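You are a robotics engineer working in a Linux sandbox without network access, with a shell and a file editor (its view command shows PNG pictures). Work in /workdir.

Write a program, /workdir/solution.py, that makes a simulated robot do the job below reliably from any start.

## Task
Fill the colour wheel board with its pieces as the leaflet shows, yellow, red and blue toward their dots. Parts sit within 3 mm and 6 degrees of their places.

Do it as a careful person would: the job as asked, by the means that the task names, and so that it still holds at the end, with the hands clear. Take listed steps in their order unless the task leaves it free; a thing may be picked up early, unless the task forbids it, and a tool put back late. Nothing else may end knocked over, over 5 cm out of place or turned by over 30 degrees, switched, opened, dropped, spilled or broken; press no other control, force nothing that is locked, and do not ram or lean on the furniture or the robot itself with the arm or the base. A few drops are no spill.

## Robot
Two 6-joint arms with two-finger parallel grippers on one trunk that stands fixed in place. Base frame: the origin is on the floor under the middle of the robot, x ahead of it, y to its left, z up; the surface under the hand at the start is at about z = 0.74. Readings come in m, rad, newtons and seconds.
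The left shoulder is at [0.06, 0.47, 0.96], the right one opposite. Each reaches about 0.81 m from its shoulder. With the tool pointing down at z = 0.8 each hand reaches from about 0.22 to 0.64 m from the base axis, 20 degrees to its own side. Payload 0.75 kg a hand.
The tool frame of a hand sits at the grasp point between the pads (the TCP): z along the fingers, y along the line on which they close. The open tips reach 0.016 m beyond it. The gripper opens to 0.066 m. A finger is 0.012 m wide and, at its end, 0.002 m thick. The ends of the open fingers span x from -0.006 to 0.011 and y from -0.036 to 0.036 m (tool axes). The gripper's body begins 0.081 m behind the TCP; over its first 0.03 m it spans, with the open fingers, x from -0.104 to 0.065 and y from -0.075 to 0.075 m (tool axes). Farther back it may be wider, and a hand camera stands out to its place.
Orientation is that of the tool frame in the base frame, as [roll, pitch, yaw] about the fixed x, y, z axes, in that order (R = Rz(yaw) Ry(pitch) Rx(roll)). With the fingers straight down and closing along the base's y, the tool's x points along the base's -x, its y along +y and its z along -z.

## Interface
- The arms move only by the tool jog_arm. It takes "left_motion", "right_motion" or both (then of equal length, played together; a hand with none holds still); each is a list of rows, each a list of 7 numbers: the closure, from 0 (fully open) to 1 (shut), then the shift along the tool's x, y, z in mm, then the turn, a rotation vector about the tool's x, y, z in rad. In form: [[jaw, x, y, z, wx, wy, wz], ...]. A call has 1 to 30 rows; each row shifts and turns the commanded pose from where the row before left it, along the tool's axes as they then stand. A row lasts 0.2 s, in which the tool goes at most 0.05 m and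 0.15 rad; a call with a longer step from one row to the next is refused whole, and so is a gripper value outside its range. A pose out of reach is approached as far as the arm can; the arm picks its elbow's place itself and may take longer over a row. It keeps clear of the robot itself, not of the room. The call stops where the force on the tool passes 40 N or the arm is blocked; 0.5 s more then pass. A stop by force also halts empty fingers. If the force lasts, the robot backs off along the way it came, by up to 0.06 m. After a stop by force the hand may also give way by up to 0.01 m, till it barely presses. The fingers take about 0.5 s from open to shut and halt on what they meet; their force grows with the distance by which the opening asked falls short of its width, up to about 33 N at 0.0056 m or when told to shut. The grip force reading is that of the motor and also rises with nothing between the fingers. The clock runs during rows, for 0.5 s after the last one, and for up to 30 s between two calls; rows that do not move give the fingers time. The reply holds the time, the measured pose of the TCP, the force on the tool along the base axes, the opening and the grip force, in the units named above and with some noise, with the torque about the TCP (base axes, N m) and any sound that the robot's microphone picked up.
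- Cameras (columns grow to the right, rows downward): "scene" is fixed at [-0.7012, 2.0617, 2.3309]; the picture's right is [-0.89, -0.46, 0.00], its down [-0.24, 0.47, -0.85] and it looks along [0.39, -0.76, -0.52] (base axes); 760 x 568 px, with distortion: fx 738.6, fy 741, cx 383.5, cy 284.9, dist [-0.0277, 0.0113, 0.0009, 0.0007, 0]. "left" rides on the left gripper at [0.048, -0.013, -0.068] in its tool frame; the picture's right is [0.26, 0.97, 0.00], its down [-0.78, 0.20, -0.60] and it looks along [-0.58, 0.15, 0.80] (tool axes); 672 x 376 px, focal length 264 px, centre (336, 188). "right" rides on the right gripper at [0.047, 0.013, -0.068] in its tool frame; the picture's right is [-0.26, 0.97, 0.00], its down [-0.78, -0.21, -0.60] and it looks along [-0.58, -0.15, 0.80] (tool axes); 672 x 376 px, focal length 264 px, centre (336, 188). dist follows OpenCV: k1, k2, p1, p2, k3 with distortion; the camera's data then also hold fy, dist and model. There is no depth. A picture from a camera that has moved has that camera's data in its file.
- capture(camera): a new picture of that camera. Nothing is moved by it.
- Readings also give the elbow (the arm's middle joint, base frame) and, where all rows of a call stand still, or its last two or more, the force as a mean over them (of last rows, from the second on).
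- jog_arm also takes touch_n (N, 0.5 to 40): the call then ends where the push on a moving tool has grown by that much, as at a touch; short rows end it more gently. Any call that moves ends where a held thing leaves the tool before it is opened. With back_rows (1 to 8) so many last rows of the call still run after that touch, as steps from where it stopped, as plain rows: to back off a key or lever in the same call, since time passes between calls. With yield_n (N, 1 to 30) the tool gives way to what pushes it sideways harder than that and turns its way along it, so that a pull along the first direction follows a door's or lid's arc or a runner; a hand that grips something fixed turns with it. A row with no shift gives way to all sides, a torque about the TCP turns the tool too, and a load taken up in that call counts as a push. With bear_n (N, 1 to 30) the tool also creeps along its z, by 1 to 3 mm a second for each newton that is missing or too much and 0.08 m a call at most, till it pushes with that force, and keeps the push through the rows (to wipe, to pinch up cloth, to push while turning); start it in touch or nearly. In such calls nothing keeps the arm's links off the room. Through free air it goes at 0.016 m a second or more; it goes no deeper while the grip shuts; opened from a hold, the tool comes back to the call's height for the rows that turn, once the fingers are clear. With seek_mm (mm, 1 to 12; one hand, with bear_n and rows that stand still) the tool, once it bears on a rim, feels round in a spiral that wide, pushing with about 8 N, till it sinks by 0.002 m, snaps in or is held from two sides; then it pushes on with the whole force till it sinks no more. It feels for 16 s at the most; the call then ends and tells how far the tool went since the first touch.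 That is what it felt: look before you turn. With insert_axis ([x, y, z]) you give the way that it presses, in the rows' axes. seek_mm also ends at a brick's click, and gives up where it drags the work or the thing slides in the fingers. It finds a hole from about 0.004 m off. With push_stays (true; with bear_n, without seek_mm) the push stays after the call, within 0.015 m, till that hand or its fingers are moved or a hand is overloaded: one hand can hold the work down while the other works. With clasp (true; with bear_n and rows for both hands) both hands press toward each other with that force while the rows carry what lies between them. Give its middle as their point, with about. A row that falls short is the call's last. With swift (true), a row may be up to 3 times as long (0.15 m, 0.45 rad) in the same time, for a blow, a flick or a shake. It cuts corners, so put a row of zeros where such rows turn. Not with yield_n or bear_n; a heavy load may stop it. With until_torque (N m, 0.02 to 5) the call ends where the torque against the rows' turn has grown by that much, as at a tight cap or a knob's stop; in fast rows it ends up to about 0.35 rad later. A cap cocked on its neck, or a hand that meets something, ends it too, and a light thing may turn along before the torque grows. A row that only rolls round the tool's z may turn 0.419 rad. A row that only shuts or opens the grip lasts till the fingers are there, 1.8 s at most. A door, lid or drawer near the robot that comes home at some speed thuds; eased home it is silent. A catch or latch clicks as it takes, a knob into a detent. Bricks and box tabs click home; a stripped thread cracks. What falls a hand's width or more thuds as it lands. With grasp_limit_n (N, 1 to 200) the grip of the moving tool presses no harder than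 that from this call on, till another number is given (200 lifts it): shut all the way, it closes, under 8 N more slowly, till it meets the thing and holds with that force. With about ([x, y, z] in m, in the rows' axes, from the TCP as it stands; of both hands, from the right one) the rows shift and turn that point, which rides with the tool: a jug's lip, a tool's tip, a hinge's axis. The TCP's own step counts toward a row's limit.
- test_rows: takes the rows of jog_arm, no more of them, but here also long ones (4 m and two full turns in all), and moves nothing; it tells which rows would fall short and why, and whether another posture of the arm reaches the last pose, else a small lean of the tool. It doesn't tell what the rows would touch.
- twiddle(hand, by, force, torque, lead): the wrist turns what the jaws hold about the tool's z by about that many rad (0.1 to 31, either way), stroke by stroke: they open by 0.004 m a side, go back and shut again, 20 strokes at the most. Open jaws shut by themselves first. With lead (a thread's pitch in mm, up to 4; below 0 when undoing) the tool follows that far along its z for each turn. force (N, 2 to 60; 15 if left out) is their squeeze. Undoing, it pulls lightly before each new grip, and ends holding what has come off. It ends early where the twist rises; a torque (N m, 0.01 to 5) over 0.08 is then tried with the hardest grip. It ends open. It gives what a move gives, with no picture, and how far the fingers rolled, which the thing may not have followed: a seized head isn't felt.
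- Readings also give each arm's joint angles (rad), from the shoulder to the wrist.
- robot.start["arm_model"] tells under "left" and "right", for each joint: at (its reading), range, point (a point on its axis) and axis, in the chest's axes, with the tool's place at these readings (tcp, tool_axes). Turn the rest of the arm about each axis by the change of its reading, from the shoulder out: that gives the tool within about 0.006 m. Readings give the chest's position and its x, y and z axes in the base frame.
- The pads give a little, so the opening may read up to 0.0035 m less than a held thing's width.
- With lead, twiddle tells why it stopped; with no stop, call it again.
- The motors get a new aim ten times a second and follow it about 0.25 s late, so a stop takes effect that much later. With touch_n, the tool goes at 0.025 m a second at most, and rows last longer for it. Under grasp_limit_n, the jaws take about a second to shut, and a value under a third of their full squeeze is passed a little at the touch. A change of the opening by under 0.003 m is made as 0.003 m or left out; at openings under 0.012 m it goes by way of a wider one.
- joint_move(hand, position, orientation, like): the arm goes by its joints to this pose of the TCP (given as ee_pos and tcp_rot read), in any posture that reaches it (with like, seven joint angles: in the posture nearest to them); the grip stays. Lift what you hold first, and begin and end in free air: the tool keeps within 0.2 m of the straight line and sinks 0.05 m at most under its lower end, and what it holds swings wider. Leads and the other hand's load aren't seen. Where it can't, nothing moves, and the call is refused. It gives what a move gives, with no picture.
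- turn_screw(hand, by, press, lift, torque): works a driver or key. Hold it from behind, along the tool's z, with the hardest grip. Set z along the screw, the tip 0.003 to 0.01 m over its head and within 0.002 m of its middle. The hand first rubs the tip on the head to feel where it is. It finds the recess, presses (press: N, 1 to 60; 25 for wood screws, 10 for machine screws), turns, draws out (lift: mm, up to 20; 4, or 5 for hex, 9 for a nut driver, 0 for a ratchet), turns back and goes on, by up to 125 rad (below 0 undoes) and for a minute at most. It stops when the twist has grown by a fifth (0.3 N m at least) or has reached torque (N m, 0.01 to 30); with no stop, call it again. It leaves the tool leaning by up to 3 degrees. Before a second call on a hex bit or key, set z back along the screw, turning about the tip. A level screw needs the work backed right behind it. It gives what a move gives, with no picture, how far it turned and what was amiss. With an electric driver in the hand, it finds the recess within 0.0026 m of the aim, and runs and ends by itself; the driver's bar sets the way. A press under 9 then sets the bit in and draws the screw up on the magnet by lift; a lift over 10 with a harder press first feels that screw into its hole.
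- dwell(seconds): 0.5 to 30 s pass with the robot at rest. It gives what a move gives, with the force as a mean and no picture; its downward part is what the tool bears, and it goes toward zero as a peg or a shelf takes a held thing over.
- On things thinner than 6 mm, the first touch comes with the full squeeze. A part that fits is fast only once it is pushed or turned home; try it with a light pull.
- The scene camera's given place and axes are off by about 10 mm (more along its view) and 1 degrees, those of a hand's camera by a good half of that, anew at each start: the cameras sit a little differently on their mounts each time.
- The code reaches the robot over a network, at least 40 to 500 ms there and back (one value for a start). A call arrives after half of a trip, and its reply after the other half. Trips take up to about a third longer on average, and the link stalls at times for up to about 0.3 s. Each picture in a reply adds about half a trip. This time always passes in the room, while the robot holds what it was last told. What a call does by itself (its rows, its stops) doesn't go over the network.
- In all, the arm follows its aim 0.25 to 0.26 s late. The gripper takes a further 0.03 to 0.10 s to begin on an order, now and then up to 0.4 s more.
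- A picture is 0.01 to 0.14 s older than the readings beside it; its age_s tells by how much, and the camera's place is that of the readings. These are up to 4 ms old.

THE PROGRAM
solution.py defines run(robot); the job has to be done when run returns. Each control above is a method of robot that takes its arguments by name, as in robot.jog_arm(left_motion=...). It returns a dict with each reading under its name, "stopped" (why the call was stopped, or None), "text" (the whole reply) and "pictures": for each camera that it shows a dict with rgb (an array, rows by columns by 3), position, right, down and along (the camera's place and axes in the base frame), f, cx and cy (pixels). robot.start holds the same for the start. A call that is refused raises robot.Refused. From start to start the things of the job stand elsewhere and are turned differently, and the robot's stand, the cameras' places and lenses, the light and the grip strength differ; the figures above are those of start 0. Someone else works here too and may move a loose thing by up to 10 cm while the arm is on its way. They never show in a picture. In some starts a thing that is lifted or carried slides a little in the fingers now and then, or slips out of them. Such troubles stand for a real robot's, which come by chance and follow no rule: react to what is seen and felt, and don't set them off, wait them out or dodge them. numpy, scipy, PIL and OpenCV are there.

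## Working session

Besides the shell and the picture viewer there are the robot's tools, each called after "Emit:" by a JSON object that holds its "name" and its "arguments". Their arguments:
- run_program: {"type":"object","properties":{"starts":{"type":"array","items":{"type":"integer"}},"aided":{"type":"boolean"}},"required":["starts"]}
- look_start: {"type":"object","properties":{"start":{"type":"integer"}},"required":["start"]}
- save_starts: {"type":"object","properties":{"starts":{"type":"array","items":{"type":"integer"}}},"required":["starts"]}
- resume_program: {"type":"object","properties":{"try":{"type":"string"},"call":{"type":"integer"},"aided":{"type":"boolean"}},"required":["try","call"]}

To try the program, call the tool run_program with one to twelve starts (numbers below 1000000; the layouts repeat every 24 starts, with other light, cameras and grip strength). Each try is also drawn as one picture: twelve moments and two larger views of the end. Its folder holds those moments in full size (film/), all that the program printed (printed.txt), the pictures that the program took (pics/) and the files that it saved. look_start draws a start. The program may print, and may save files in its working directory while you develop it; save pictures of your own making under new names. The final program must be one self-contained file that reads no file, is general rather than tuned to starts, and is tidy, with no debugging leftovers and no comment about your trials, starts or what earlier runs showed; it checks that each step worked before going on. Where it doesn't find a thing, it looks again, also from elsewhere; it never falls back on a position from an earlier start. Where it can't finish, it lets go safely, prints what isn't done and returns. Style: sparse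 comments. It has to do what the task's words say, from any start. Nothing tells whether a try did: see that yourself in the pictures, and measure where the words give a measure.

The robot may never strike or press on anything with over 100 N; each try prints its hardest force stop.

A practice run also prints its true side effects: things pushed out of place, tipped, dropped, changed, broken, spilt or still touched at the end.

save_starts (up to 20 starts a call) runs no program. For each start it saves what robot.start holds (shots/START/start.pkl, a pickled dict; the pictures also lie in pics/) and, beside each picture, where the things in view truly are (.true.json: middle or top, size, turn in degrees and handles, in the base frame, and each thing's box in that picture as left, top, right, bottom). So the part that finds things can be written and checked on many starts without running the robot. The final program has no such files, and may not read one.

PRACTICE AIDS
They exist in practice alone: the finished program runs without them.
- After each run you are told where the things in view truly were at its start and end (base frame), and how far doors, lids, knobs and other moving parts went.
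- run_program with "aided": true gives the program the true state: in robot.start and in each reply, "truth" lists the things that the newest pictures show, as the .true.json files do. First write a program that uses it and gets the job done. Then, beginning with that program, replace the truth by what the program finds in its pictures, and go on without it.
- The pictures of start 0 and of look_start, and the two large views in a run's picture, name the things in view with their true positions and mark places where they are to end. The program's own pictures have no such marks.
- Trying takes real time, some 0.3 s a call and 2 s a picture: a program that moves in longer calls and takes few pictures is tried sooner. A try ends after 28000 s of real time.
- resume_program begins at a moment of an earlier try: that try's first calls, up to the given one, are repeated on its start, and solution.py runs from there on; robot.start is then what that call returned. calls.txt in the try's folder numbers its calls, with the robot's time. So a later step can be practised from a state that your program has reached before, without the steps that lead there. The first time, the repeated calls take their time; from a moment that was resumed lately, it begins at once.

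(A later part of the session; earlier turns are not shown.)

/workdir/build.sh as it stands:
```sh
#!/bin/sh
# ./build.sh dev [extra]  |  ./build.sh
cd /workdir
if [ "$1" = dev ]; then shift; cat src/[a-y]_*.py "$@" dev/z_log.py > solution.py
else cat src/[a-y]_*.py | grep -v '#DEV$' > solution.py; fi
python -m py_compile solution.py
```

```bash
cd /workdir && sed -n 291,560p src/f_job.py; cat dev/z_log.py
```

```text
        arm.settle(pose @ grasp, COARSE, 3)
        held = inv(arm.tool()) @ pose
        arm.grip(0)
        if not 8 * MM < arm.width < 14 * MM:
            raise Setback('the fingers missed the knob')
        # The fingers have drawn the knob into their middle and set it upright between them.
        held = frame(about(0, np.arctan2(-held[1, 2], -held[2, 2]))) @ held
        held[1, 3] -= apply(held, 8 * MM * UP[None])[0, 1]
        self.holder, self.held = arm, held
        del self.loose[name]
        arm.follow([(arm.line(raised(arm.tool(), max(CARRY_Z - pose[2, 3], .04))), .02)])
        self.look_held()

    def check_held(self, view):
        """See how the piece sits in the fingers; False if it has turned in them."""
        if view.width < 6 * MM:
            raise Setback('it has slipped out of the fingers')
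        sighting = fit_held(view, self.name[1], self.paints[self.name], self.held)
        change = untwist(inv(self.held) @ view.arm.mount @ sighting.fit.pose)
        note('held', sighting.fit, sighting.score, change * DEVS, view.width * 1e3)  #DEV
        if sighting.score > .28:
            self.held = view.arm.mount @ sighting.fit.pose
        return sighting.score > .28 and norm(change[3:]) < 10 * DEG

    def look_held(self):
        view = self.holder.look()
        if not self.check_held(view):
            raise Setback('it does not sit in the fingers as it did')
        return view

    def release(self):
        arm = self.holder
        arm.relax()
        self.holder = None
        arm.grip(READY)

    def hover(self):
        """Bring the piece just over its pocket, by sight. Returns the pose that it is to end in."""
        arm, board, entry = self.holder, self.board.pose, seat(self.name) @ ENTRY[self.name[1]]
        if strain(arm, board @ entry @ inv(self.held), self.relief(), 2) > 100:
            raise Setback('its pocket is out of reach as it is held')
        self.travel(arm, at_carry_height(board @ entry) @ inv(self.held))
        if fit := self.board_in(self.look_held()):
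            board = fit.world
            if fit.score > .45:
                self.board.fits.append(fit)
        arm.follow([(arm.line(raised(board @ entry, 13 * MM) @ inv(self.held)), .012)])
        if fit := self.board_in(self.look_held(), board):
            board = fit.world
        arm.settle(raised(board @ entry, 7.5 * MM) @ inv(self.held), HOVER, 4)
        return board @ seat(self.name)

    def enter(self, place):
        """Toe into the pocket, along it to its end, and down flat. True if the piece then lies on its floor."""
        arm, held, kind = self.holder, self.held, self.name[1]
        toe, way = TOE[kind], np.sign(TOE[kind][0])
        push = way * place[:3, 0]

        def off(pose):
            return inv(pose) @ arm.tool() @ held

        def toe_off():
            """How far the toe is beyond, beside and above its place."""
            return (apply(off(place), toe[None])[0] - toe) * (way, 1, 1)

        def step(tag):  #DEV
            note(tag, None, toe_off() * 1e3, untwist(off(place))[2:] * DEVS[2:], arm.q.round(3).tolist()[1:5] * (tag == 'level'))  #DEV

        step('above')  #DEV
        for _ in range(3):
            arm.creep(arm.miss(place @ ENTRY[kind] @ inv(held)), FINE, rows=4)
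            step('entry')  #DEV
            if toe_off()[2] < POCKET - 2.4 * MM:
                break
        if toe_off()[2] > POCKET - .8 * MM:
            return False
        for _ in range(3):
            ahead, _, height = toe_off()
            arm.creep(np.r_[max(-ahead, 0) * push - max(height - 2.5 * MM, 0) * UP, 0, 0, 0], FINE * (1, 1, .7, 2, 2, 1), 1.2 * push, 4)
            step('slid')  #DEV
            if toe_off()[0] > -MM:
                break
        if not -2.5 * MM < toe_off()[0] < 4.5 * MM:
            return False
        landing = place @ LANDINGS[kind][landing_costs(arm, place, kind, inv(held), self.relief()).argmin()]
        arm.ease(landing @ shift(way * toe_off()[0], toe_off()[1], 0) @ inv(held))
        step('level')  #DEV
        for _ in range(4):
            height = off(landing)[2, 3]
            if height < 1.2 * MM and lean_of(off(landing)) < 3 * DEG:
                break
            arm.creep(np.r_[0, 0, -max(height, 0), arm.miss(landing @ inv(held))[3:5], 0], FINE, -1.5 * UP, 3)
            step('press')  #DEV
        if off(landing)[2, 3] > 3.6 * MM:
            return False
        if kind != 'segment':
            # The hexagon has play, so its pieces are set straight just above its floor.
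            arm.relax()
            arm.settle(landing @ shift(.4 * MM, 0, 1.5 * MM) @ inv(held), RESTING, 5)
            step('rest')  #DEV
        return True

    def insert(self):
        name, arm = self.name, self.holder
        for _ in range(3):
            place = self.hover()
            if self.enter(place):
                break
            arm.relax()
        else:
            self.doubtful = True
            raise Setback('it does not go into its pocket')
        self.release()
        self.placed[name], self.inspected = Thing(name[1], seat(name)), False
        self.doubtful |= name == HEXAGON[-1]
        arm.follow([(arm.line(place @ inv(self.held) @ LOOK_BACK), .015)])
        if not self.check_seated(name, self.board_in(arm.look(), place @ inv(seat(name))), 2.1 * MM):
            raise Setback('it does not lie as it should in its pocket')

    def glances(self, name):
        for yaw in (0, -75, 75):
            if view := self.look_at((self.board.pose @ seat(name))[:3, 3], .17, yaw):
                yield self.board_in(view)

    def check_seated(self, name, first, play):
        """Judge a placed piece by this fit of the board, and from more sides if in doubt. If not seated it counts as loose."""
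        offsets, perches, proof = [], [], 0
        for fit in filter(None, itertools.chain([first], self.glances(name))):
            view, place = fit.view, fit.pose @ seat(name)
            mask = view.free()
            for other, piece in self.placed.items():
                if other != name:
                    view.cover(mask, fit.pose @ piece.pose, KNOB_HULL)
            if view.sample(mask, view.project(place, TOP_POINTS[name[1]])).mean() < .6:
                continue
            sunk, free, more = fit_seated(view, name[1], place, self.paints[name], mask)
            proof += more
            offsets.append(untwist(inv(place) @ sunk.fit.pose))
            if free.score > .35:
                perches.append(inv(place) @ free.fit.pose)
            offset = np.median(offsets, 0)
            if proof > 0 and norm(offset[:2]) < (play if name in HEXAGON else 4 * MM) and abs(offset[5]) < 4 * DEG:
                self.placed[name].pose = seat(name) @ twist(offset * (name in HEXAGON))
                return True
        if not offsets:
            return True
        pocket = self.board.pose @ self.placed.pop(name).pose
        self.lose(name, pocket[:3, 3])
        if proof > 0 or perches:
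            corners = [apply(pose, body_hull(name[1])) for pose in perches]
            spread = [sum(norm(a - b) for b in corners) for a in corners]
            self.loose[name] = Thing(name[1], self.board.pose @ seat(name) @ (twist(offset) if proof > 0 else perches[np.argmin(spread)]))
        return False

    def inspect(self):
        """Look the whole board over from several sides."""
        self.doubtful, self.inspected = False, True
        views = [self.look_at(self.board.pose[:3, 3] + (-.02 * (side == 0), .03 * side, 0), .2, -80 * side) for side in (1, -1, 0)]
        fits = list(filter(None, map(self.board_in, filter(None, views))))
        for name in list(self.placed):
            steepest = min(fits, key=lambda f: norm((f.pose @ seat(name))[:3, 3]), default=None)
            if self.failures[name] < TRIES - 2 and not self.check_seated(name, steepest, 2.4 * MM):
                self.failures[name] += 2
                print(f'{" ".join(name).capitalize()}: it does not lie as it should in its pocket.')

    def put_down(self, goal):
        arm, name = self.holder, self.name
        self.travel(arm, raised(goal, 14 * MM) @ inv(self.held))
        before = self.held
        if not self.check_held(arm.look()):
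            goal = goal @ inv(before) @ self.held
            goal = raised(goal, TABLE_Z - apply(goal, body_hull(name[1]))[:, 2].min())
        for _ in range(3):
            arm.creep(arm.miss(goal @ inv(self.held)), COARSE, -2 * UP, 4)
            pose = arm.tool() @ self.held
            note('down', None, untwist(inv(goal) @ pose) * DEVS)  #DEV
            if pose[2, 3] < goal[2, 3] + 2 * MM:
                break
        if pose[2, 3] > goal[2, 3] + 7 * MM:
            self.strays.append(Thing(name[1], goal))
            raise Setback('something lies under it')
        self.release()
        self.loose[name] = Thing(name[1], flat(lift(pose[:2, 3], PIECE_Z), yaw_of(pose)))

    def set_aside(self):
        """Lay the held piece on the nearest free spot, as level as the hand can."""
        arm, relief, kind = self.holder, self.relief(), self.name[1]
        turns = frame((TURNS @ self.held[:3, :3]).reshape(-1, 3, 3))
        turns = turns[lean_of(turns) < lean_of(turns).min() + 25 * DEG]
        turns[:, 2, 3] = TABLE_Z - apply(turns, body_hull(kind))[..., 2].min(1)
        steps = np.round(yaw_of(turns) / YAWS[1]) % len(YAWS)
        goals = np.concatenate([shift(*spot[:2], 0) @ turns[np.isin(steps, free)] for spot, free in self.free_spots(kind, relief)])
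        cost = sum(strain(arm, raised(goals, z) @ inv(self.held), relief) for z in (0, .06))
        self.put_down(goals[np.argmin(cost + 10 * apart(goals, arm.tool()) + 30 * lean_of(goals))])

    def back_off(self):
        """After a setback: see what the fingers still hold, and take the hand up out of the way."""
        if self.holder and self.holder.width < 6 * MM:
            self.lose(self.name, (self.holder.tool() @ self.held)[:3, 3])
            self.holder = None
        for arm in self.busy:
            if arm is not self.holder and arm.opening < READY:
                arm.grip(READY)
            if arm.tool()[2, 3] < CARRY_Z:
                arm.follow([(arm.line(raised(arm.tool(), CARRY_Z + .01 - arm.tool()[2, 3])), .015)])

    def advance(self):
        """Do the next thing that the job needs. False when nothing is left to do."""
        left = [name for name in ORDER if name not in self.placed and self.failures[name] < TRIES]
        if self.holder:
            self.set_aside()
        elif self.ground is None:
            self.survey()
        elif self.doubtful or not (left or self.inspected):
            self.name = None
            self.inspect()
        elif left:
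            self.name = name = left[0]
            if name not in self.loose:
                self.find(name)
            for moves in range(5):
                arm, grasp, goal = self.plan(name, moves == 0)
                self.pick(name, arm, grasp)
                if goal is None:
                    self.insert()
                    note('truth', None, truth_of(name))  #DEV
                    return True
                self.put_down(goal)
            raise Setback('its pocket stays out of reach')
        else:
            return False
        return True

    def work(self):
        troubled = False
        while self.failures[None] < 4 and max(self.failures.values(), default=0) < TRIES + 5:
            try:
                if troubled:
                    self.back_off()
                troubled = False
                if not self.advance():
                    return
            except Setback as why:
                print(f'{" ".join(self.name or ["board"]).capitalize()}: {why}.')
                note('SETBACK', None, self.name, why)  #DEV
                self.failures[self.name] += 1
                troubled = True

    def finish(self):
        """Let go of what is held, take the hands clear and tell what is not done."""
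        for arm in list(self.busy):
            try:
                if arm is self.holder:
                    tool = arm.tool()
                    load = apply(tool @ self.held, body_hull(self.name[1]))
                    arm.follow([(arm.line(raised(tool, -self.relief().clearance(load))), .01)])
                    self.release()
                self.park(arm)
            except Setback as why:
                print(f'The {arm.hand} hand could not be taken clear: {why}.')
        missing = [' '.join(name) for name in ORDER if name not in self.placed]
        print('Not in their places: ' + ', '.join(missing) if missing else 'All 18 pieces lie in their places.')


def run(robot):
    job = Job(robot)
    try:
        job.work()
    finally:
        job.finish()


import pickle as _pk, time as _tm
np.set_printoptions(suppress=True, linewidth=200, precision=2)
class _Rec:
    def __init__(s, robot):
        s._r = robot; s.start = robot.start; s.Refused = robot.Refused; s.log = [('start', {}, dict(robot.start))]; s.time = 0; s.truth = {}
        s._see(robot.start)
    def _see(s, r):
        s.time = r.get('time', s.time)
        for t in r.get('truth') or []: s.truth[t['name']] = t
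    def __getattr__(s, name):
        def call(**kw):
            try: r = getattr(s._r, name)(**kw)
            except s.Refused as e:
                s.log.append((name, kw, str(e))); raise
            s._see(r); s.log.append((name, kw, dict(r)))
            if r.get('stopped'): print('STOP', len(s.log) - 1, r['stopped'])
            return r
        return call
    def save(s):
        out = []
        for n, kw, r in s.log:
            if isinstance(r, dict) and r.get('pictures'):
                r = dict(r, pictures={c: dict(p, rgb=cv2.imencode('.png', np.asarray(p['rgb']))[1]) for c, p in r['pictures'].items()})
            out.append((n, kw, r))
        _pk.dump(out, open('log.pkl', 'wb'))
_run = run
def run(robot):
    global REC
    REC = _Rec(robot); t0 = _tm.time()
    try: _run(REC)
    finally:
        REC.save(); print('calls', len(REC.log), 'sim', REC.time, 'real', round(_tm.time() - t0), 'cpu', round(_tm.process_time()))
_NOTES = open('notes.txt', 'w')
def note(tag, fit=None, *a):
    k = len(REC.log) - 1
    s = f'{k} {tag} ' + (f'{fit.score:.2f}/{fit.count} ' if fit else '') + ' '.join(str(np.round(x, 1)) if isinstance(x, np.ndarray) else f'{x:.4g}' if isinstance(x, float) else str(x) for x in a)
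    print(s, file=_NOTES, flush=True)
DEVS = np.array([1e3, 1e3, 1e3, 57.3, 57.3, 57.3])
def truth_of(name):
    t = REC.truth.get(' '.join(name)); return t and (t['centre'], t['yaw'], t['tilt'])
```

```bash
cd /workdir && ./build.sh dev && rm -rf src_v3 && cp -r src src_v3 && grep -c SETBACK v/toy21.txt && grep SETBACK v/toy21.txt | cut -d' ' -f2- | sort | uniq -c | sort -rn | head
```

```text
91
      8 SETBACK  ('yellow', 'segment') it does not go into its pocket
      8 SETBACK  ('yellow', 'kite') it does not go into its pocket
      8 SETBACK  ('violet', 'triangle') it does not go into its pocket
      8 SETBACK  ('violet', 'segment') it does not go into its pocket
      8 SETBACK  ('red', 'segment') it does not lie as it should in its pocket
      8 SETBACK  ('orange', 'triangle') it does not go into its pocket
      8 SETBACK  ('orange', 'segment') it does not go into its pocket
      8 SETBACK  ('lime', 'segment') it does not go into its pocket
      8 SETBACK  ('green', 'triangle') it does not go into its pocket
      8 SETBACK  ('green', 'segment') it does not go into its pocket
```

Emit:
{"name": "run_program", "arguments": {"starts": [14,21,22,23,7,3,1,18], "aided": true}}

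```text
start 14: the simulator could not run this start; take another

start 21: the simulator could not run this start; take another

start 22: the program ran to its end; ended at 1209 s after 568 calls; force stops 0; side effects: none; picture: runs/017_start22/film.png
truly, at the start (base frame, m): yellow segment middle [0.508, 0.479, 0.752], turned -95.0 degrees; amber segment middle [0.252, 0.248, 0.753], turned 24.0 degrees; orange segment middle [0.462, 0.184, 0.752], turned -91.0 degrees; vermilion segment middle [0.297, -0.206, 0.753], turned 13.0 degrees; red segment middle [0.411, -0.136, 0.752], turned -83.0 degrees; magenta segment middle [0.325, -0.126, 0.753], turned -52.0 degrees; violet segment middle [0.245, -0.045, 0.752], turned -51.0 degrees; indigo segment middle [0.401, 0.319, 0.753], turned 64.0 degrees; blue segment middle [0.409, -0.46, 0.752], turned 168.0 degrees; turquoise segment middle [0.224, 0.486, 0.753], turned 51.0 degrees; green segment middle [0.33, -0.386, 0.752], turned 86.0 degrees; lime segment middle [0.281, 0.145, 0.753], turned -129.0 degrees; yellow kite middle [0.489, 0.342, 0.752], turned -102.0 degrees; red kite middle [0.421, 0.43, 0.752], turned 83.0 degrees; blue kite middle [0.308, 0.432, 0.752], turned -179.0 degrees; orange triangle middle [0.496, -0.353, 0.752], turned -21.0 degrees
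truly, at the end (base frame, m): yellow segment middle [0.488, 0.05, 0.768], turned -90.0 degrees; amber segment middle [0.476, 0.004, 0.769], turned -120.0 degrees; orange segment middle [0.442, -0.03, 0.768], turned -150.0 degrees; vermilion segment middle [0.395, -0.043, 0.769], turned -180.0 degrees; red segment middle [0.349, -0.031, 0.768], turned 150.0 degrees; magenta segment middle [0.315, 0.003, 0.769], turned 120.0 degrees; violet segment middle [0.302, 0.05, 0.768], turned 90.0 degrees; indigo segment middle [0.314, 0.096, 0.769], turned 60.0 degrees; blue segment middle [0.349, 0.13, 0.768], turned 30.0 degrees; turquoise segment middle [0.395, 0.143, 0.769], turned 0.0 degrees; green segment middle [0.442, 0.13, 0.768], turned -30.0 degrees; lime segment middle [0.476, 0.096, 0.769], turned -60.0 degrees; yellow kite middle [0.43, 0.05, 0.768], turned -90.0 degrees; red kite middle [0.377, 0.018, 0.768], turned 150.0 degrees; blue kite middle [0.377, 0.08, 0.768], turned 30.0 degrees; orange triangle middle [0.421, 0.003, 0.768], turned -150.0 degrees
Orange triangle: it does not lie as it should in its pocket.
All 18 pieces lie in their places.
calls 569 sim 1208.3 real 3743 cpu 365

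start 23: the simulator could not run this start; take another

start 7: the simulator could not run this start; take another

start 3: the simulator could not run this start; take another

start 1: the simulator could not run this start; take another

start 18: the simulator could not run this start; take another
```

```bash
cd /workdir; ls runs | tail -12; ls -la runs/017_* | head -60; df -h . /tmp; free -m; du -sh runs cases v shots
```

```text
016_start22
016_start23
016_start3
016_start7
017_start1
017_start14
017_start18
017_start21
017_start22
017_start23
017_start3
017_start7
runs/017_start1:
total 148
drwxr-xr-x  4 agent agent  4096 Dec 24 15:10 .
drwxr-xr-x 45 agent agent  4096 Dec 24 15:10 ..
drwxr-xr-x  2 agent agent 24576 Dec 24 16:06 .link
-rw-r--r--  1 agent agent 15403 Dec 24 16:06 notes.txt
drwxr-xr-x  2 agent agent 12288 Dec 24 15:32 pics
-rw-r--r--  1 agent agent     0 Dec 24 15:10 printed.txt
-rw-r--r--  1 agent agent 85941 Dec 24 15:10 solution.py

runs/017_start14:
total 168
drwxr-xr-x  4 agent agent  4096 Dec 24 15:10 .
drwxr-xr-x 45 agent agent  4096 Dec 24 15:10 ..
drwxr-xr-x  2 agent agent 32768 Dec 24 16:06 .link
-rw-r--r--  1 agent agent 17149 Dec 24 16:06 notes.txt
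drwxr-xr-x  2 agent agent 12288 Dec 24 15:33 pics
-rw-r--r--  1 agent agent    57 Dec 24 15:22 printed.txt
-rw-r--r--  1 agent agent 85941 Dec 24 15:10 solution.py

runs/017_start18:
total 156
drwxr-xr-x  4 agent agent  4096 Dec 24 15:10 .
drwxr-xr-x 45 agent agent  4096 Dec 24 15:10 ..
drwxr-xr-x  2 agent agent 28672 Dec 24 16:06 .link
-rw-r--r--  1 agent agent 15797 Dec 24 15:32 notes.txt
drwxr-xr-x  2 agent agent 12288 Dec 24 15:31 pics
-rw-r--r--  1 agent agent    82 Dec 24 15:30 printed.txt
-rw-r--r--  1 agent agent 85941 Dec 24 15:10 solution.py

runs/017_start21:
total 152
drwxr-xr-x  4 agent agent  4096 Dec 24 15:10 .
drwxr-xr-x 45 agent agent  4096 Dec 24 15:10 ..
drwxr-xr-x  2 agent agent 24576 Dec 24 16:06 .link
-rw-r--r--  1 agent agent 15391 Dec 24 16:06 notes.txt
drwxr-xr-x  2 agent agent 12288 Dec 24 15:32 pics
-rw-r--r--  1 agent agent   142 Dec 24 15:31 printed.txt
-rw-r--r--  1 agent agent 85941 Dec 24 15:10 solution.py

runs/017_start22:
total 50132
drwxr-xr-x  4 agent agent     4096 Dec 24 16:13 .
drwxr-xr-x 45 agent agent     4096 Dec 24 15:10 ..
-rw-r--r--  1 agent agent    11317 Jan  1  1970 calls.txt
drwxr-xr-x  2 agent agent     4096 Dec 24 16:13 film
-rw-r--r--  1 agent agent  1378875 Jan  1  1970 film.png
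-rw-r--r--  1 agent agent 49796003 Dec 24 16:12 log.pkl
-rw-r--r--  1 agent agent    22515 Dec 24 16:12 notes.txt
drwxr-xr-x  2 agent agent    12288 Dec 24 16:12 pics
-rw-r--r--  1 agent agent      135 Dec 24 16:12 printed.txt
-rw-r--r--  1 agent agent    85941 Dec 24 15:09 solution.py

runs/017_start23:
total 164
drwxr-xr-x  4 agent agent  4096 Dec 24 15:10 .
drwxr-xr-x 45 agent agent  4096 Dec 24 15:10 ..
drwxr-xr-x  2 agent agent 28672 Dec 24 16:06 .link
-rw-r--r--  1 agent agent 16573 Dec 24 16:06 notes.txt
drwxr-xr-x  2 agent agent 12288 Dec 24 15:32 pics
Filesystem      Size  Used Avail Use% Mounted on
/dev/vda        252G  3.6G   78G   5% /
/dev/vda        252G  3.6G   78G   5% /
               total        used        free      shared  buff/cache   available
Mem:            3984         352        3600          13         258        3632
Swap:              0           0           0
2.0G	runs
9.1M	cases
5.5M	v
99M	shots
```

```bash
cd /workdir && for s in 1 14 18 21 22 23 3 7; do echo "== $s"; cat runs/017_start$s/printed.txt; tail -2 runs/017_start$s/notes.txt; ls -lt --time-style=full-iso runs/017_start$s/pics | sed -n 2,3p; ls -lt --time-style=full-iso runs/017_start$s/.link | sed -n 2,4p; done; ls -lt --time-style=full-iso runs/017_start22/pics | awk '{print substr($7,1,5)}' | uniq -c
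```

```text
== 1
441 pick 0.60/87 1 True 0.592 -0.6576 [-0.8  0.2 -2.   0.1 -0.  -0.1]
447 held 0.58/76 0.5833 [-0.2  1.3  0.1  0.3  0.   0.6] 11.5
-rw-r--r-- 1 agent agent    197 1970-01-01 00:00:00.000000000 +0000 000_left.json
-rw-r--r-- 1 agent agent 409938 1970-01-01 00:00:00.000000000 +0000 000_left.png
-rw-r--r-- 1 agent agent 1682 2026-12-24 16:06:30.161920855 +0000 call448
-rw-r--r-- 1 agent agent   62 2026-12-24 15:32:03.375865455 +0000 call447
-rw-r--r-- 1 agent agent 1073 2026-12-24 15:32:00.543366724 +0000 call446
== 14
Yellow kite: it does not lie as it should in its pocket.
490 truth ([0.625, 0.046, 0.769], -60.0, 0)
490 plan ('turquoise', 'segment') left [  1. -18. 200.] False
-rw-r--r-- 1 agent agent    198 1970-01-01 00:00:00.000000000 +0000 000_left.json
-rw-r--r-- 1 agent agent 328250 1970-01-01 00:00:00.000000000 +0000 000_left.png
-rw-r--r-- 1 agent agent 3055 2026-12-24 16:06:30.324255785 +0000 call491
-rw-r--r-- 1 agent agent   62 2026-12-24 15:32:41.257710001 +0000 call490
-rw-r--r-- 1 agent agent 1038 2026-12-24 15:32:03.518391517 +0000 call489
== 18
Orange triangle: it does not lie as it did.
Lime segment: it is not where it was.
465 entry [-5.4 -0.9  2.9] [  5.9   0.1 -10.   -0.2] []
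466 slid [ 0.2 -0.1  2.2] [ 4.7  0.3 -8.6 -0. ] []
-rw-r--r-- 1 agent agent    195 1970-01-01 00:00:00.000000000 +0000 000_left.json
-rw-r--r-- 1 agent agent 358158 1970-01-01 00:00:00.000000000 +0000 000_left.png
-rw-r--r-- 1 agent agent  630 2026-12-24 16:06:25.253783977 +0000 call467
-rw-r--r-- 1 agent agent  649 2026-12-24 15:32:02.504281107 +0000 call466
-rw-r--r-- 1 agent agent  662 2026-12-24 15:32:00.347907506 +0000 call465
== 21
Orange triangle: it is not where it was.
Orange triangle: it does not lie as it should in its pocket.
Orange segment: it is not where it was.
453 recount ('orange', 'segment') [357.8  31.6] 0.6684
453 plan ('orange', 'segment') right [  2.3  25.  300. ] False
-rw-r--r-- 1 agent agent    196 1970-01-01 00:00:00.000000000 +0000 000_left.json
-rw-r--r-- 1 agent agent 378809 1970-01-01 00:00:00.000000000 +0000 000_left.png
-rw-r--r-- 1 agent agent 2192 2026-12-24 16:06:30.906413511 +0000 call454
-rw-r--r-- 1 agent agent   63 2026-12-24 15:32:02.600969731 +0000 call453
-rw-r--r-- 1 agent agent 1932 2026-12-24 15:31:58.051348413 +0000 call452
== 22
Orange triangle: it does not lie as it should in its pocket.
All 18 pieces lie in their places.
calls 569 sim 1208.3 real 3743 cpu 365
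567 seated 0.373 0.773 [-0.   0.   0.1] 0.6606 [ 0.   0.2 -0.8 -0.3  0.4  0.1]
567 seated 0.3084 0.7084 [-0.   0.1 -0. ] 0.5989 [ 2.7  2.3 -6.1 -1.1  1.3  0. ]
-rw-r--r-- 1 agent agent    197 1970-01-01 00:00:00.000000000 +0000 000_left.json
-rw-r--r-- 1 agent agent 347322 1970-01-01 00:00:00.000000000 +0000 000_left.png
== 23
Green triangle: it does not lie as it should in its pocket.
Orange triangle: it does not lie as it should in its pocket.
Red kite: it does not lie as it did.
463 pick 0.82/100 1 True 0.8175 -0.6537 [ 1.1  0.1 -0.5 -0.4  0.2 -0.4]
468 held 0.84/73 0.8354 [ 0.5  0.  -0.2  0.1 -0.5  0.2] 11.6
-rw-r--r-- 1 agent agent    195 1970-01-01 00:00:00.000000000 +0000 000_left.json
-rw-r--r-- 1 agent agent 380959 1970-01-01 00:00:00.000000000 +0000 000_left.png
-rw-r--r-- 1 agent agent 1697 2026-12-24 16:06:29.757638909 +0000 call469
-rw-r--r-- 1 agent agent   63 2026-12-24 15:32:23.509709352 +0000 call468
-rw-r--r-- 1 agent agent  931 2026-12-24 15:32:02.231401413 +0000 call467
== 3
446 held 0.56/55 0.5575 [-0.2  0.  -0.3  0.   0.   0.4] 11.3
446 board 0.63/477 144.9 [ 0.2 -0.1  0.4  0.  -0.1  0.1]
-rw-r--r-- 1 agent agent    198 1970-01-01 00:00:00.000000000 +0000 000_left.json
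-rw-r--r-- 1 agent agent 365307 1970-01-01 00:00:00.000000000 +0000 000_left.png
-rw-r--r-- 1 agent agent  779 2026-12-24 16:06:30.157784156 +0000 call447
-rw-r--r-- 1 agent agent   62 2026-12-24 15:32:03.044703805 +0000 call446
-rw-r--r-- 1 agent agent 1965 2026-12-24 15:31:58.096009520 +0000 call445
== 7
Red kite: it does not lie as it should in its pocket.
431 entry [-5.7 -1.3  2.4] [  5.4  -0.3 -10.5   0. ] []
432 slid [-0.1  0.2  2.8] [ 5.4 -0.2 -9.   0.1] []
-rw-r--r-- 1 agent agent    193 1970-01-01 00:00:00.000000000 +0000 000_left.json
-rw-r--r-- 1 agent agent 337119 1970-01-01 00:00:00.000000000 +0000 000_left.png
-rw-r--r-- 1 agent agent  638 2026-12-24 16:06:25.258113117 +0000 call433
-rw-r--r-- 1 agent agent  646 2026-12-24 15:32:01.929708564 +0000 call432
-rw-r--r-- 1 agent agent  661 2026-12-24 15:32:00.025361195 +0000 call431
      1 
    280 00:00ls: cannot access 'runs/017_start22/.link': No such file or directory
```

```bash
cd /workdir && for s in 14 21; do echo "== $s"; grep -E 'SETBACK|truth|survey|recount|search' runs/017_start$s/notes.txt; done
```

```text
== 14
40 survey 18 0 9 [540.4   6.1] 0.8234
81 truth None
114 truth ([0.491, 0.0, 0.768], 90.0, 0)
139 truth ([0.573, -0.045, 0.768], -151.0, 0)
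168 truth ([0.528, 0.03, 0.768], 29.0, 0)
201 truth ([0.527, -0.032, 0.768], 151.0, 0)
239 SETBACK ('yellow', 'kite') it does not lie as it should in its pocket
273 truth ([0.581, -0.001, 0.768], -90.0, 0)
323 truth ([0.498, 0.08, 0.768], 30.0, 0)
352 truth ([0.498, -0.081, 0.768], 150.0, 0)
374 truth ([0.638, 0.0, 0.768], -89.0, 0)
408 truth ([0.592, 0.08, 0.768], -30.0, 0)
430 truth ([0.452, 0.0, 0.768], 90.0, 0)
467 truth ([0.591, -0.081, 0.768], -150.0, 0)
490 truth ([0.625, 0.046, 0.769], -60.0, 0)
== 21
40 survey 18 0 10 [545.3  -0.2] 0.05457
84 truth None
113 truth ([0.492, 0.0, 0.768], 90.0, 0)
115 SETBACK ('orange', 'triangle') it is not where it was
117 recount ('orange', 'triangle') [ 531.2 -490.2] 0.878
151 SETBACK ('orange', 'triangle') it does not lie as it should in its pocket
182 truth ([0.572, -0.047, 0.768], -150.0, 0)
207 truth ([0.526, 0.031, 0.768], 30.0, 0)
235 truth ([0.527, -0.031, 0.768], 150.0, 0)
261 truth ([0.581, -0.001, 0.768], -91.0, 0)
308 truth ([0.499, 0.081, 0.768], 30.0, 0)
329 truth ([0.498, -0.08, 0.768], 150.0, 0)
370 truth ([0.638, 0.0, 0.768], -90.0, 0)
409 truth ([0.591, 0.081, 0.768], -29.0, 0)
436 truth ([0.452, 0.0, 0.768], 90.0, 0)
451 SETBACK ('orange', 'segment') it is not where it was
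453 recount ('orange', 'segment') [357.8  31.6] 0.6684
```

```bash
cd /workdir && for s in 22 23 7 3 1 18; do echo "== $s"; grep -E 'SETBACK|truth|survey|recount|search' runs/017_start$s/notes.txt | cut -c1-90 | awk '{printf "%s | ", $0} END {print ""}'; done; for s in 14 21 22 23 7; do echo "== $s"; grep -B12 'SETBACK.*as it should' runs/017_start$s/notes.txt | cut -c1-150; done
```

```text
== 22
40 survey 18 0 10 [394.4  51. ] 0.6852 | 80 truth None | 105 truth ([0.432, -0.246, 0.752], -7.0, 0) | 138 SETBACK ('orange', 'triangle') it does not lie as it should in its pocket | 167 truth ([0.421, 0.003, 0.768], -150.0, 0) | 193 truth ([0.378, 0.08, 0.768], 30.0, 0) | 214 truth ([0.377, 0.019, 0.768], 150.0, 0) | 242 truth ([0.43, 0.05, 0.768], -90.0, 0) | 269 truth ([0.349, 0.13, 0.768], 30.0, 0) | 291 truth ([0.349, -0.031, 0.768], 150.0, 0) | 312 truth ([0.488, 0.05, 0.768], -90.0, 0) | 355 truth ([0.442, 0.13, 0.768], -30.0, 0) | 380 truth ([0.302, 0.05, 0.768], 90.0, 0) | 400 truth ([0.442, -0.03, 0.768], -150.0, 0) | 421 truth ([0.476, 0.096, 0.769], -60.0, 0) | 446 truth ([0.395, 0.143, 0.769], 0.0, 0) | 469 truth ([0.314, 0.096, 0.769], 60.0, 0) | 495 truth ([0.315, 0.003, 0.769], 120.0, 0) | 522 truth ([0.395, -0.043, 0.769], -180.0, 0) | 545 truth ([0.476, 0.004, 0.769], -120.0, 0) | 
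== 23
40 survey 18 0 11 [ 449.6 -102.8] -0.6204 | 78 SETBACK ('green', 'triangle') it does not lie as it should in its pocket | 102 truth ([0.472, -0.054, 0.768], -29.0, 0) | 127 truth ([0.391, -0.1, 0.768], 90.0, 0) | 163 SETBACK ('orange', 'triangle') it does not lie as it should in its pocket | 185 truth ([0.472, -0.147, 0.768], -150.0, 0) | 210 truth ([0.428, -0.068, 0.768], 30.0, 0) | 213 SETBACK ('red', 'kite') it does not lie as it did | 253 truth ([0.428, -0.131, 0.768], 150.0, 0) | 293 truth ([0.48, -0.1, 0.768], -90.0, 0) | 322 truth ([0.399, -0.019, 0.768], 30.0, 0) | 341 truth ([0.398, -0.18, 0.768], 150.0, 0) | 366 truth ([0.538, -0.1, 0.768], -90.0, 0) | 389 truth ([0.492, -0.019, 0.768], -30.0, 0) | 408 truth ([0.352, -0.1, 0.768], 90.0, 0) | 447 truth ([0.492, -0.18, 0.768], -150.0, 0) | 
== 7
40 survey 18 0 9 [543.8 -50.3] 0.2002 | 70 truth ([0.504, -0.24, 0.752], -3.0, 0) | 94 truth ([0.664, -0.535, 0.752], -54.0, 0) | 125 truth ([0.572, -0.095, 0.768], -151.0, 0) | 154 truth ([0.527, -0.019, 0.768], 30.0, 0) | 198 SETBACK ('red', 'kite') it does not lie as it should in its pocket | 222 truth ([0.526, -0.081, 0.768], 150.0, 0) | 265 truth ([0.58, -0.05, 0.768], -89.0, 0) | 295 truth ([0.498, 0.03, 0.768], 30.0, 0) | 318 truth ([0.498, -0.13, 0.768], 150.0, 0) | 355 truth ([0.638, -0.05, 0.768], -90.0, 0) | 391 truth ([0.591, 0.031, 0.768], -30.0, 0) | 418 truth ([0.452, -0.05, 0.768], 90.0, 0) | 
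== 3
40 survey 18 0 10 [499.4 -47.3] 0.4039 | 60 truth None | 89 truth ([0.64, -0.351, 0.752], 166.0, 0) | 114 truth ([0.522, -0.097, 0.768], -150.0, 0) | 142 truth ([0.477, -0.019, 0.768], 30.0, 0) | 182 truth ([0.477, -0.08, 0.768], 149.0, 0) | 220 truth ([0.53, -0.05, 0.768], -90.0, 0) | 254 truth ([0.448, 0.03, 0.768], 30.0, 0) | 281 truth ([0.448, -0.131, 0.768], 150.0, 0) | 318 truth ([0.588, -0.05, 0.768], -90.0, 0) | 355 truth ([0.542, 0.031, 0.768], -30.0, 0) | 378 truth ([0.402, -0.05, 0.768], 90.0, 0) | 412 truth ([0.542, -0.131, 0.768], -150.0, 0) | 437 truth ([0.575, -0.004, 0.769], -60.0, 0) | 
== 1
40 survey 18 0 10 [493.3 -52.2] -0.493 | 66 truth None | 88 truth None | 119 truth ([0.522, -0.097, 0.768], -150.0, 0) | 141 truth ([0.476, -0.02, 0.768], 30.0, 0) | 181 truth ([0.477, -0.081, 0.768], 149.0, 0) | 208 truth ([0.531, -0.051, 0.768], -90.0, 0) | 237 truth ([0.448, 0.03, 0.768], 30.0, 0) | 256 truth ([0.448, -0.131, 0.768], 149.0, 0) | 295 truth ([0.588, -0.051, 0.768], -90.0, 0) | 334 truth ([0.541, 0.03, 0.768], -30.0, 0) | 362 truth ([0.402, -0.05, 0.768], 90.0, 0) | 393 truth ([0.542, -0.13, 0.768], -150.0, 0) | 415 truth ([0.575, -0.004, 0.769], -60.0, 0) | 439 truth ([0.495, 0.043, 0.769], 0.0, 0) | 
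== 18
40 survey 18 0 10 [498.2  -1.6] -0.23 | 84 truth ([0.331, 0.028, 0.752], -100.0, 0) | 118 truth ([0.441, 0.0, 0.768], 90.0, 0) | 138 SETBACK ('orange', 'triangle') it does not lie as it did | 167 truth ([0.521, -0.047, 0.768], -150.0, 0) | 191 truth ([0.478, 0.03, 0.768], 30.0, 0) | 220 truth ([0.478, -0.031, 0.768], 150.0, 0) | 245 truth ([0.532, 0.0, 0.768], -90.0, 0) | 277 truth ([0.449, 0.081, 0.768], 30.0, 0) | 301 truth ([0.448, -0.081, 0.768], 150.0, 0) | 324 truth ([0.588, 0.0, 0.768], -90.0, 0) | 363 truth ([0.542, 0.08, 0.768], -30.0, 0) | 389 truth ([0.402, 0.0, 0.768], 90.0, 0) | 424 truth ([0.541, -0.081, 0.768], -150.0, 0) | 427 SETBACK ('lime', 'segment') it is not where it was | 429 search 0.24/92 0.2279 74.33247 [ 350.1 -119.3  752.7] 76.25 | 431 recount ('lime', 'segment') [ 335.3 -128.1] 0.8468 | 452 truth ([0.576, 0.046, 0.769], -60.0, 0) | 
== 14
221 press [ 7.6 -4.2  8.4] [ 5.4 -3.5 -4.2 -0.1] []
222 press [ 7.4 -4.4  7.9] [ 4.4 -3.8 -4.8 -0.5] []
223 press [ 6.7 -4.3  6.8] [ 3.1 -4.  -5.1 -0.7] []
229 rest [ 2.2 -1.6  5.6] [ 4.9 -1.6 -1.   0.2] []
233 board 0.67/605 228.8 [-1.2  2.1  0.2  0.1 -0.1  0.1]
233 seated -0.07817 0.6389 [-1.1  0.7  2.3] 0.8171 [ 0.1 -0.4  2.1  8.2  4.2  3.2]
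235 board 0.66/712 255.7 [ 0.1 -0.3  0.4 -0.1  0.1 -0. ]
235 seated 0.01401 0.5877 [0.8 1.2 0.3] 0.6737 [-0.6 -0.4  3.   8.6  3.8  2.9]
237 board 0.71/757 262.8 [ 0.1 -0.8  0.8  0.  -0.  -0. ]
237 seated -0.07293 0.5073 [-0.2  0.5  1.4] 0.6802 [-1.2  0.2  3.8  8.4  5.4  2.7]
239 board 0.71/986 298.2 [-0.5 -0.3  0.4 -0.2 -0.2  0. ]
239 seated -0.04754 0.6213 [-1.  -0.3  2.6] 0.7688 [-0.6 -1.   2.4  8.1  6.3  2.2]
239 SETBACK ('yellow', 'kite') it does not lie as it should in its pocket
== 21
136 press [2.9 0.1 3.2] [ 2.9  1.3 -0.6  0.3] []
137 press [2.9 0.2 2.9] [ 2.6  1.6 -0.7  0.5] []
138 press [3.  0.2 3.1] [ 2.8  1.7 -0.7  0.4] []
141 rest [-0.   1.2  2.1] [ 2.2  2.1  0.3 -0.3] []
145 board 0.81/410 205.3 [-0.1  0.2  0.2  0.  -0.   0.1]
145 seated 0.3482 0.7482 [-2.2  0.5 -1.4] 0.7782 [-2.8  1.1 -2.   0.4 -0.9 -1.5]
147 board 0.65/444 185.4 [ 0.2 -0.2  0.5  0.1  0.1  0.1]
147 seated 0.2608 0.6608 [-2.3  0.8 -0.8] 0.7632 [-3.5 -1.5  3.1 -0.3 -2.  -1.6]
149 board 0.76/507 244.9 [-0.3  0.4  0.5  0.  -0.1 -0.1]
149 seated 0.3321 0.7321 [-2.2  2.4 -1.5] 0.7224 [-2.4  1.6 -0.6  2.8  0.3 -2.3]
151 board 0.65/591 227.7 [ 0.   0.1  0.4 -0.2  0.2  0.1]
151 seated -0.1809 0.2191 [-2.   2.9 -1.3] 0.1655 [ -2.3  -0.2   3.7  -1.2 -17.7  -0.2]
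151 SETBACK ('orange', 'triangle') it does not lie as it should in its pocket
== 22
122 slid [-0.7 -2.2 -0.1] [ 3.1 -0.3  8.2  0.1] []
123 level [1.4 0.6 1.6] [ 1.7  0.2  0.3 -0.1] [0.911, 1.031, 0.062, 1.036]
124 press [1.4 0.9 0.8] [ 0.9  0.1  0.1 -0.1] []
127 rest [0.4 0.2 1. ] [ 1.  -0.1  0.2  0.3] []
131 board 0.84/467 216.1 [ 0.4  0.1 -0.1  0.   0.  -0.1]
131 seated -0.2356 0.5164 [-0.9  0.2  0.5] 0.852 [-0.2  0.1  4.2 -0.8  0.4  0.7]
134 board 0.84/443 243.1 [ 0.6  0.1  0.1  0.1  0.1 -0. ]
134 seated -0.07467 0.6839 [-1.   0.3  0.3] 0.8585 [-1.8 -2.3  4.2 -0.7 -0.7  0.3]
136 board 0.88/505 285.7 [-0.1 -0.2  0.3  0.2  0.2  0. ]
136 seated -0.2487 0.545 [-0.1 -0.  -0.5] 0.8937 [-1.6  0.6  7.   0.5 -0.8  0.4]
138 board 0.79/626 305 [-0.2  0.5  0.1  0.  -0.   0. ]
138 seated 0.0812 0.6446 [-0.6  1.9  0.2] 0.6634 [0.3 0.7 2.2 1.3 7.6 0.4]
138 SETBACK ('orange', 'triangle') it does not lie as it should in its pocket
== 23
60 press [ 4.1 -1.1  3.3] [ 2.7 -0.2 -1.7 -0. ] []
61 press [ 4.1 -0.9  3.2] [ 2.3  0.1 -2.1 -0. ] []
62 press [ 4.2 -0.8  2.8] [ 1.8  0.1 -2.3  0. ] []
68 rest [-0.9  0.5  0.1] [-0.4 -0.  -1.1  0.1] []
72 board 0.89/381 268.7 [-0.2  0.2 -0.1 -0.1  0.  -0.1]
72 seated 0.1523 0.5523 [-2.3  1.1 -0.5] 0.9095 [-2.3  0.5  3.7 -0.5  0.9  0.1]
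74 board 0.86/504 348.9 [ 0.4 -0.3  1.8  0.1 -0.1  0. ]
74 seated 0.4864 0.8864 [-1.8  0.9 -0.1] 0.9172 [-1.7  0.8  0.   1.2 -0.   0.2]
76 board 0.91/628 467.8 [-0.4 -0.5  1.1  0.3 -0.2 -0.1]
76 seated -0.1986 0.6419 [-2.6 -0.5  0.1] 0.9404 [-2.   0.8  4.6 -0.2 -2.6  0. ]
78 board 0.84/436 271.2 [-0.4  0.7  1.4 -0.1 -0.   0.1]
78 seated 0.4205 0.8205 [-2.   0.6  0.1] 0.7688 [-4.   0.3  2.6 -0.5 -0.7 -0.2]
78 SETBACK ('green', 'triangle') it does not lie as it should in its pocket
--
145 press [7.6 1.9 5.7] [ 5.5  0.3 -0.6  0.1] []
146 press [6.2 2.1 3.2] [ 3.  -0.1 -0.6  0.2] []
147 press [ 2.9  2.  -3. ] [-3.2 -0.2 -0.6  0.4] []
153 rest [-1.3  0.5  2.4] [ 2.5 -1.7  0.2  0.1] []
157 board 0.87/354 207.7 [ 0.3  0.1 -0.3  0.  -0.1  0.1]
157 seated 0.3309 0.7309 [-3.8  0.6  0.1] 0.8819 [-4.2  0.5  1.9 -1.3 -0.8 -0.1]
159 board 0.85/503 276.8 [0.2 0.1 0.5 0.1 0.  0. ]
159 seated -0.1464 0.5881 [-4.   0.8  0. ] 0.8344 [-4.8 -1.9  8.3  0.8 -1.8  0.1]
161 board 0.89/510 295.2 [-0.1 -0.4  0.4  0.1 -0.1 -0. ]
161 seated -0.212 0.5714 [-3.6  0.8 -0.7] 0.8833 [-4.4  0.8  6.5 -0.9 -1.3 -0.1]
163 board 0.83/652 331.8 [-0.2  0.5  0.9 -0.  -0.  -0. ]
163 seated -0.2451 0.471 [-1.1 -1.5 -0.1] 0.8161 [-1.5 -3.5 10.5  0.8 -8.4 -0.3]
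163 SETBACK ('orange', 'triangle') it does not lie as it should in its pocket
== 7
180 entry [-2.8 -0.4  2. ] [ 8.8 -0.3  9.7  0.2] []
181 slid [ 0.7 -0.   1.3] [ 7.8 -1.2  9.2  0.2] []
182 level [0.3 1.4 0.7] [ 0.7  0.3  0.1 -0.1] [1.009, 0.838, 0.136, 1.124]
188 rest [-2.5  0.5 -0.4] [-0.2 -0.1  0.2 -0.2] []
192 board 0.69/608 222 [-0.2 -0.5  0.  -0.1 -0.  -0. ]
192 seated 0.4561 0.8561 [-3.2  1.  -0.1] 0.8776 [-3.2  1.  -0.1  0.2  0.7 -0.2]
194 board 0.62/847 269 [ 0.2 -0.  -0.1  0.1  0.2  0.1]
194 seated 0.4038 0.8038 [-3.   0.8 -0.4] 0.6789 [-2.6  0.   1.1  0.4 -1.5 -1.1]
196 board 0.74/665 270.1 [-0.5 -0.3 -0.3  0.2 -0.   0.1]
196 seated 0.4285 0.8285 [-2.9  0.7 -0.2] 0.9208 [-2.9  0.7  1.4 -0.8 -1.6 -0.1]
198 board 0.65/918 310.4 [-0.3  0.3 -0.2 -0.   0.1  0.1]
198 seated 0.3411 0.7411 [-2.6  0.1 -0.2] 0.6361 [-1.5  0.9  2.2  0.2 -0.9 -0.2]
198 SETBACK ('red', 'kite') it does not lie as it should in its pocket
```

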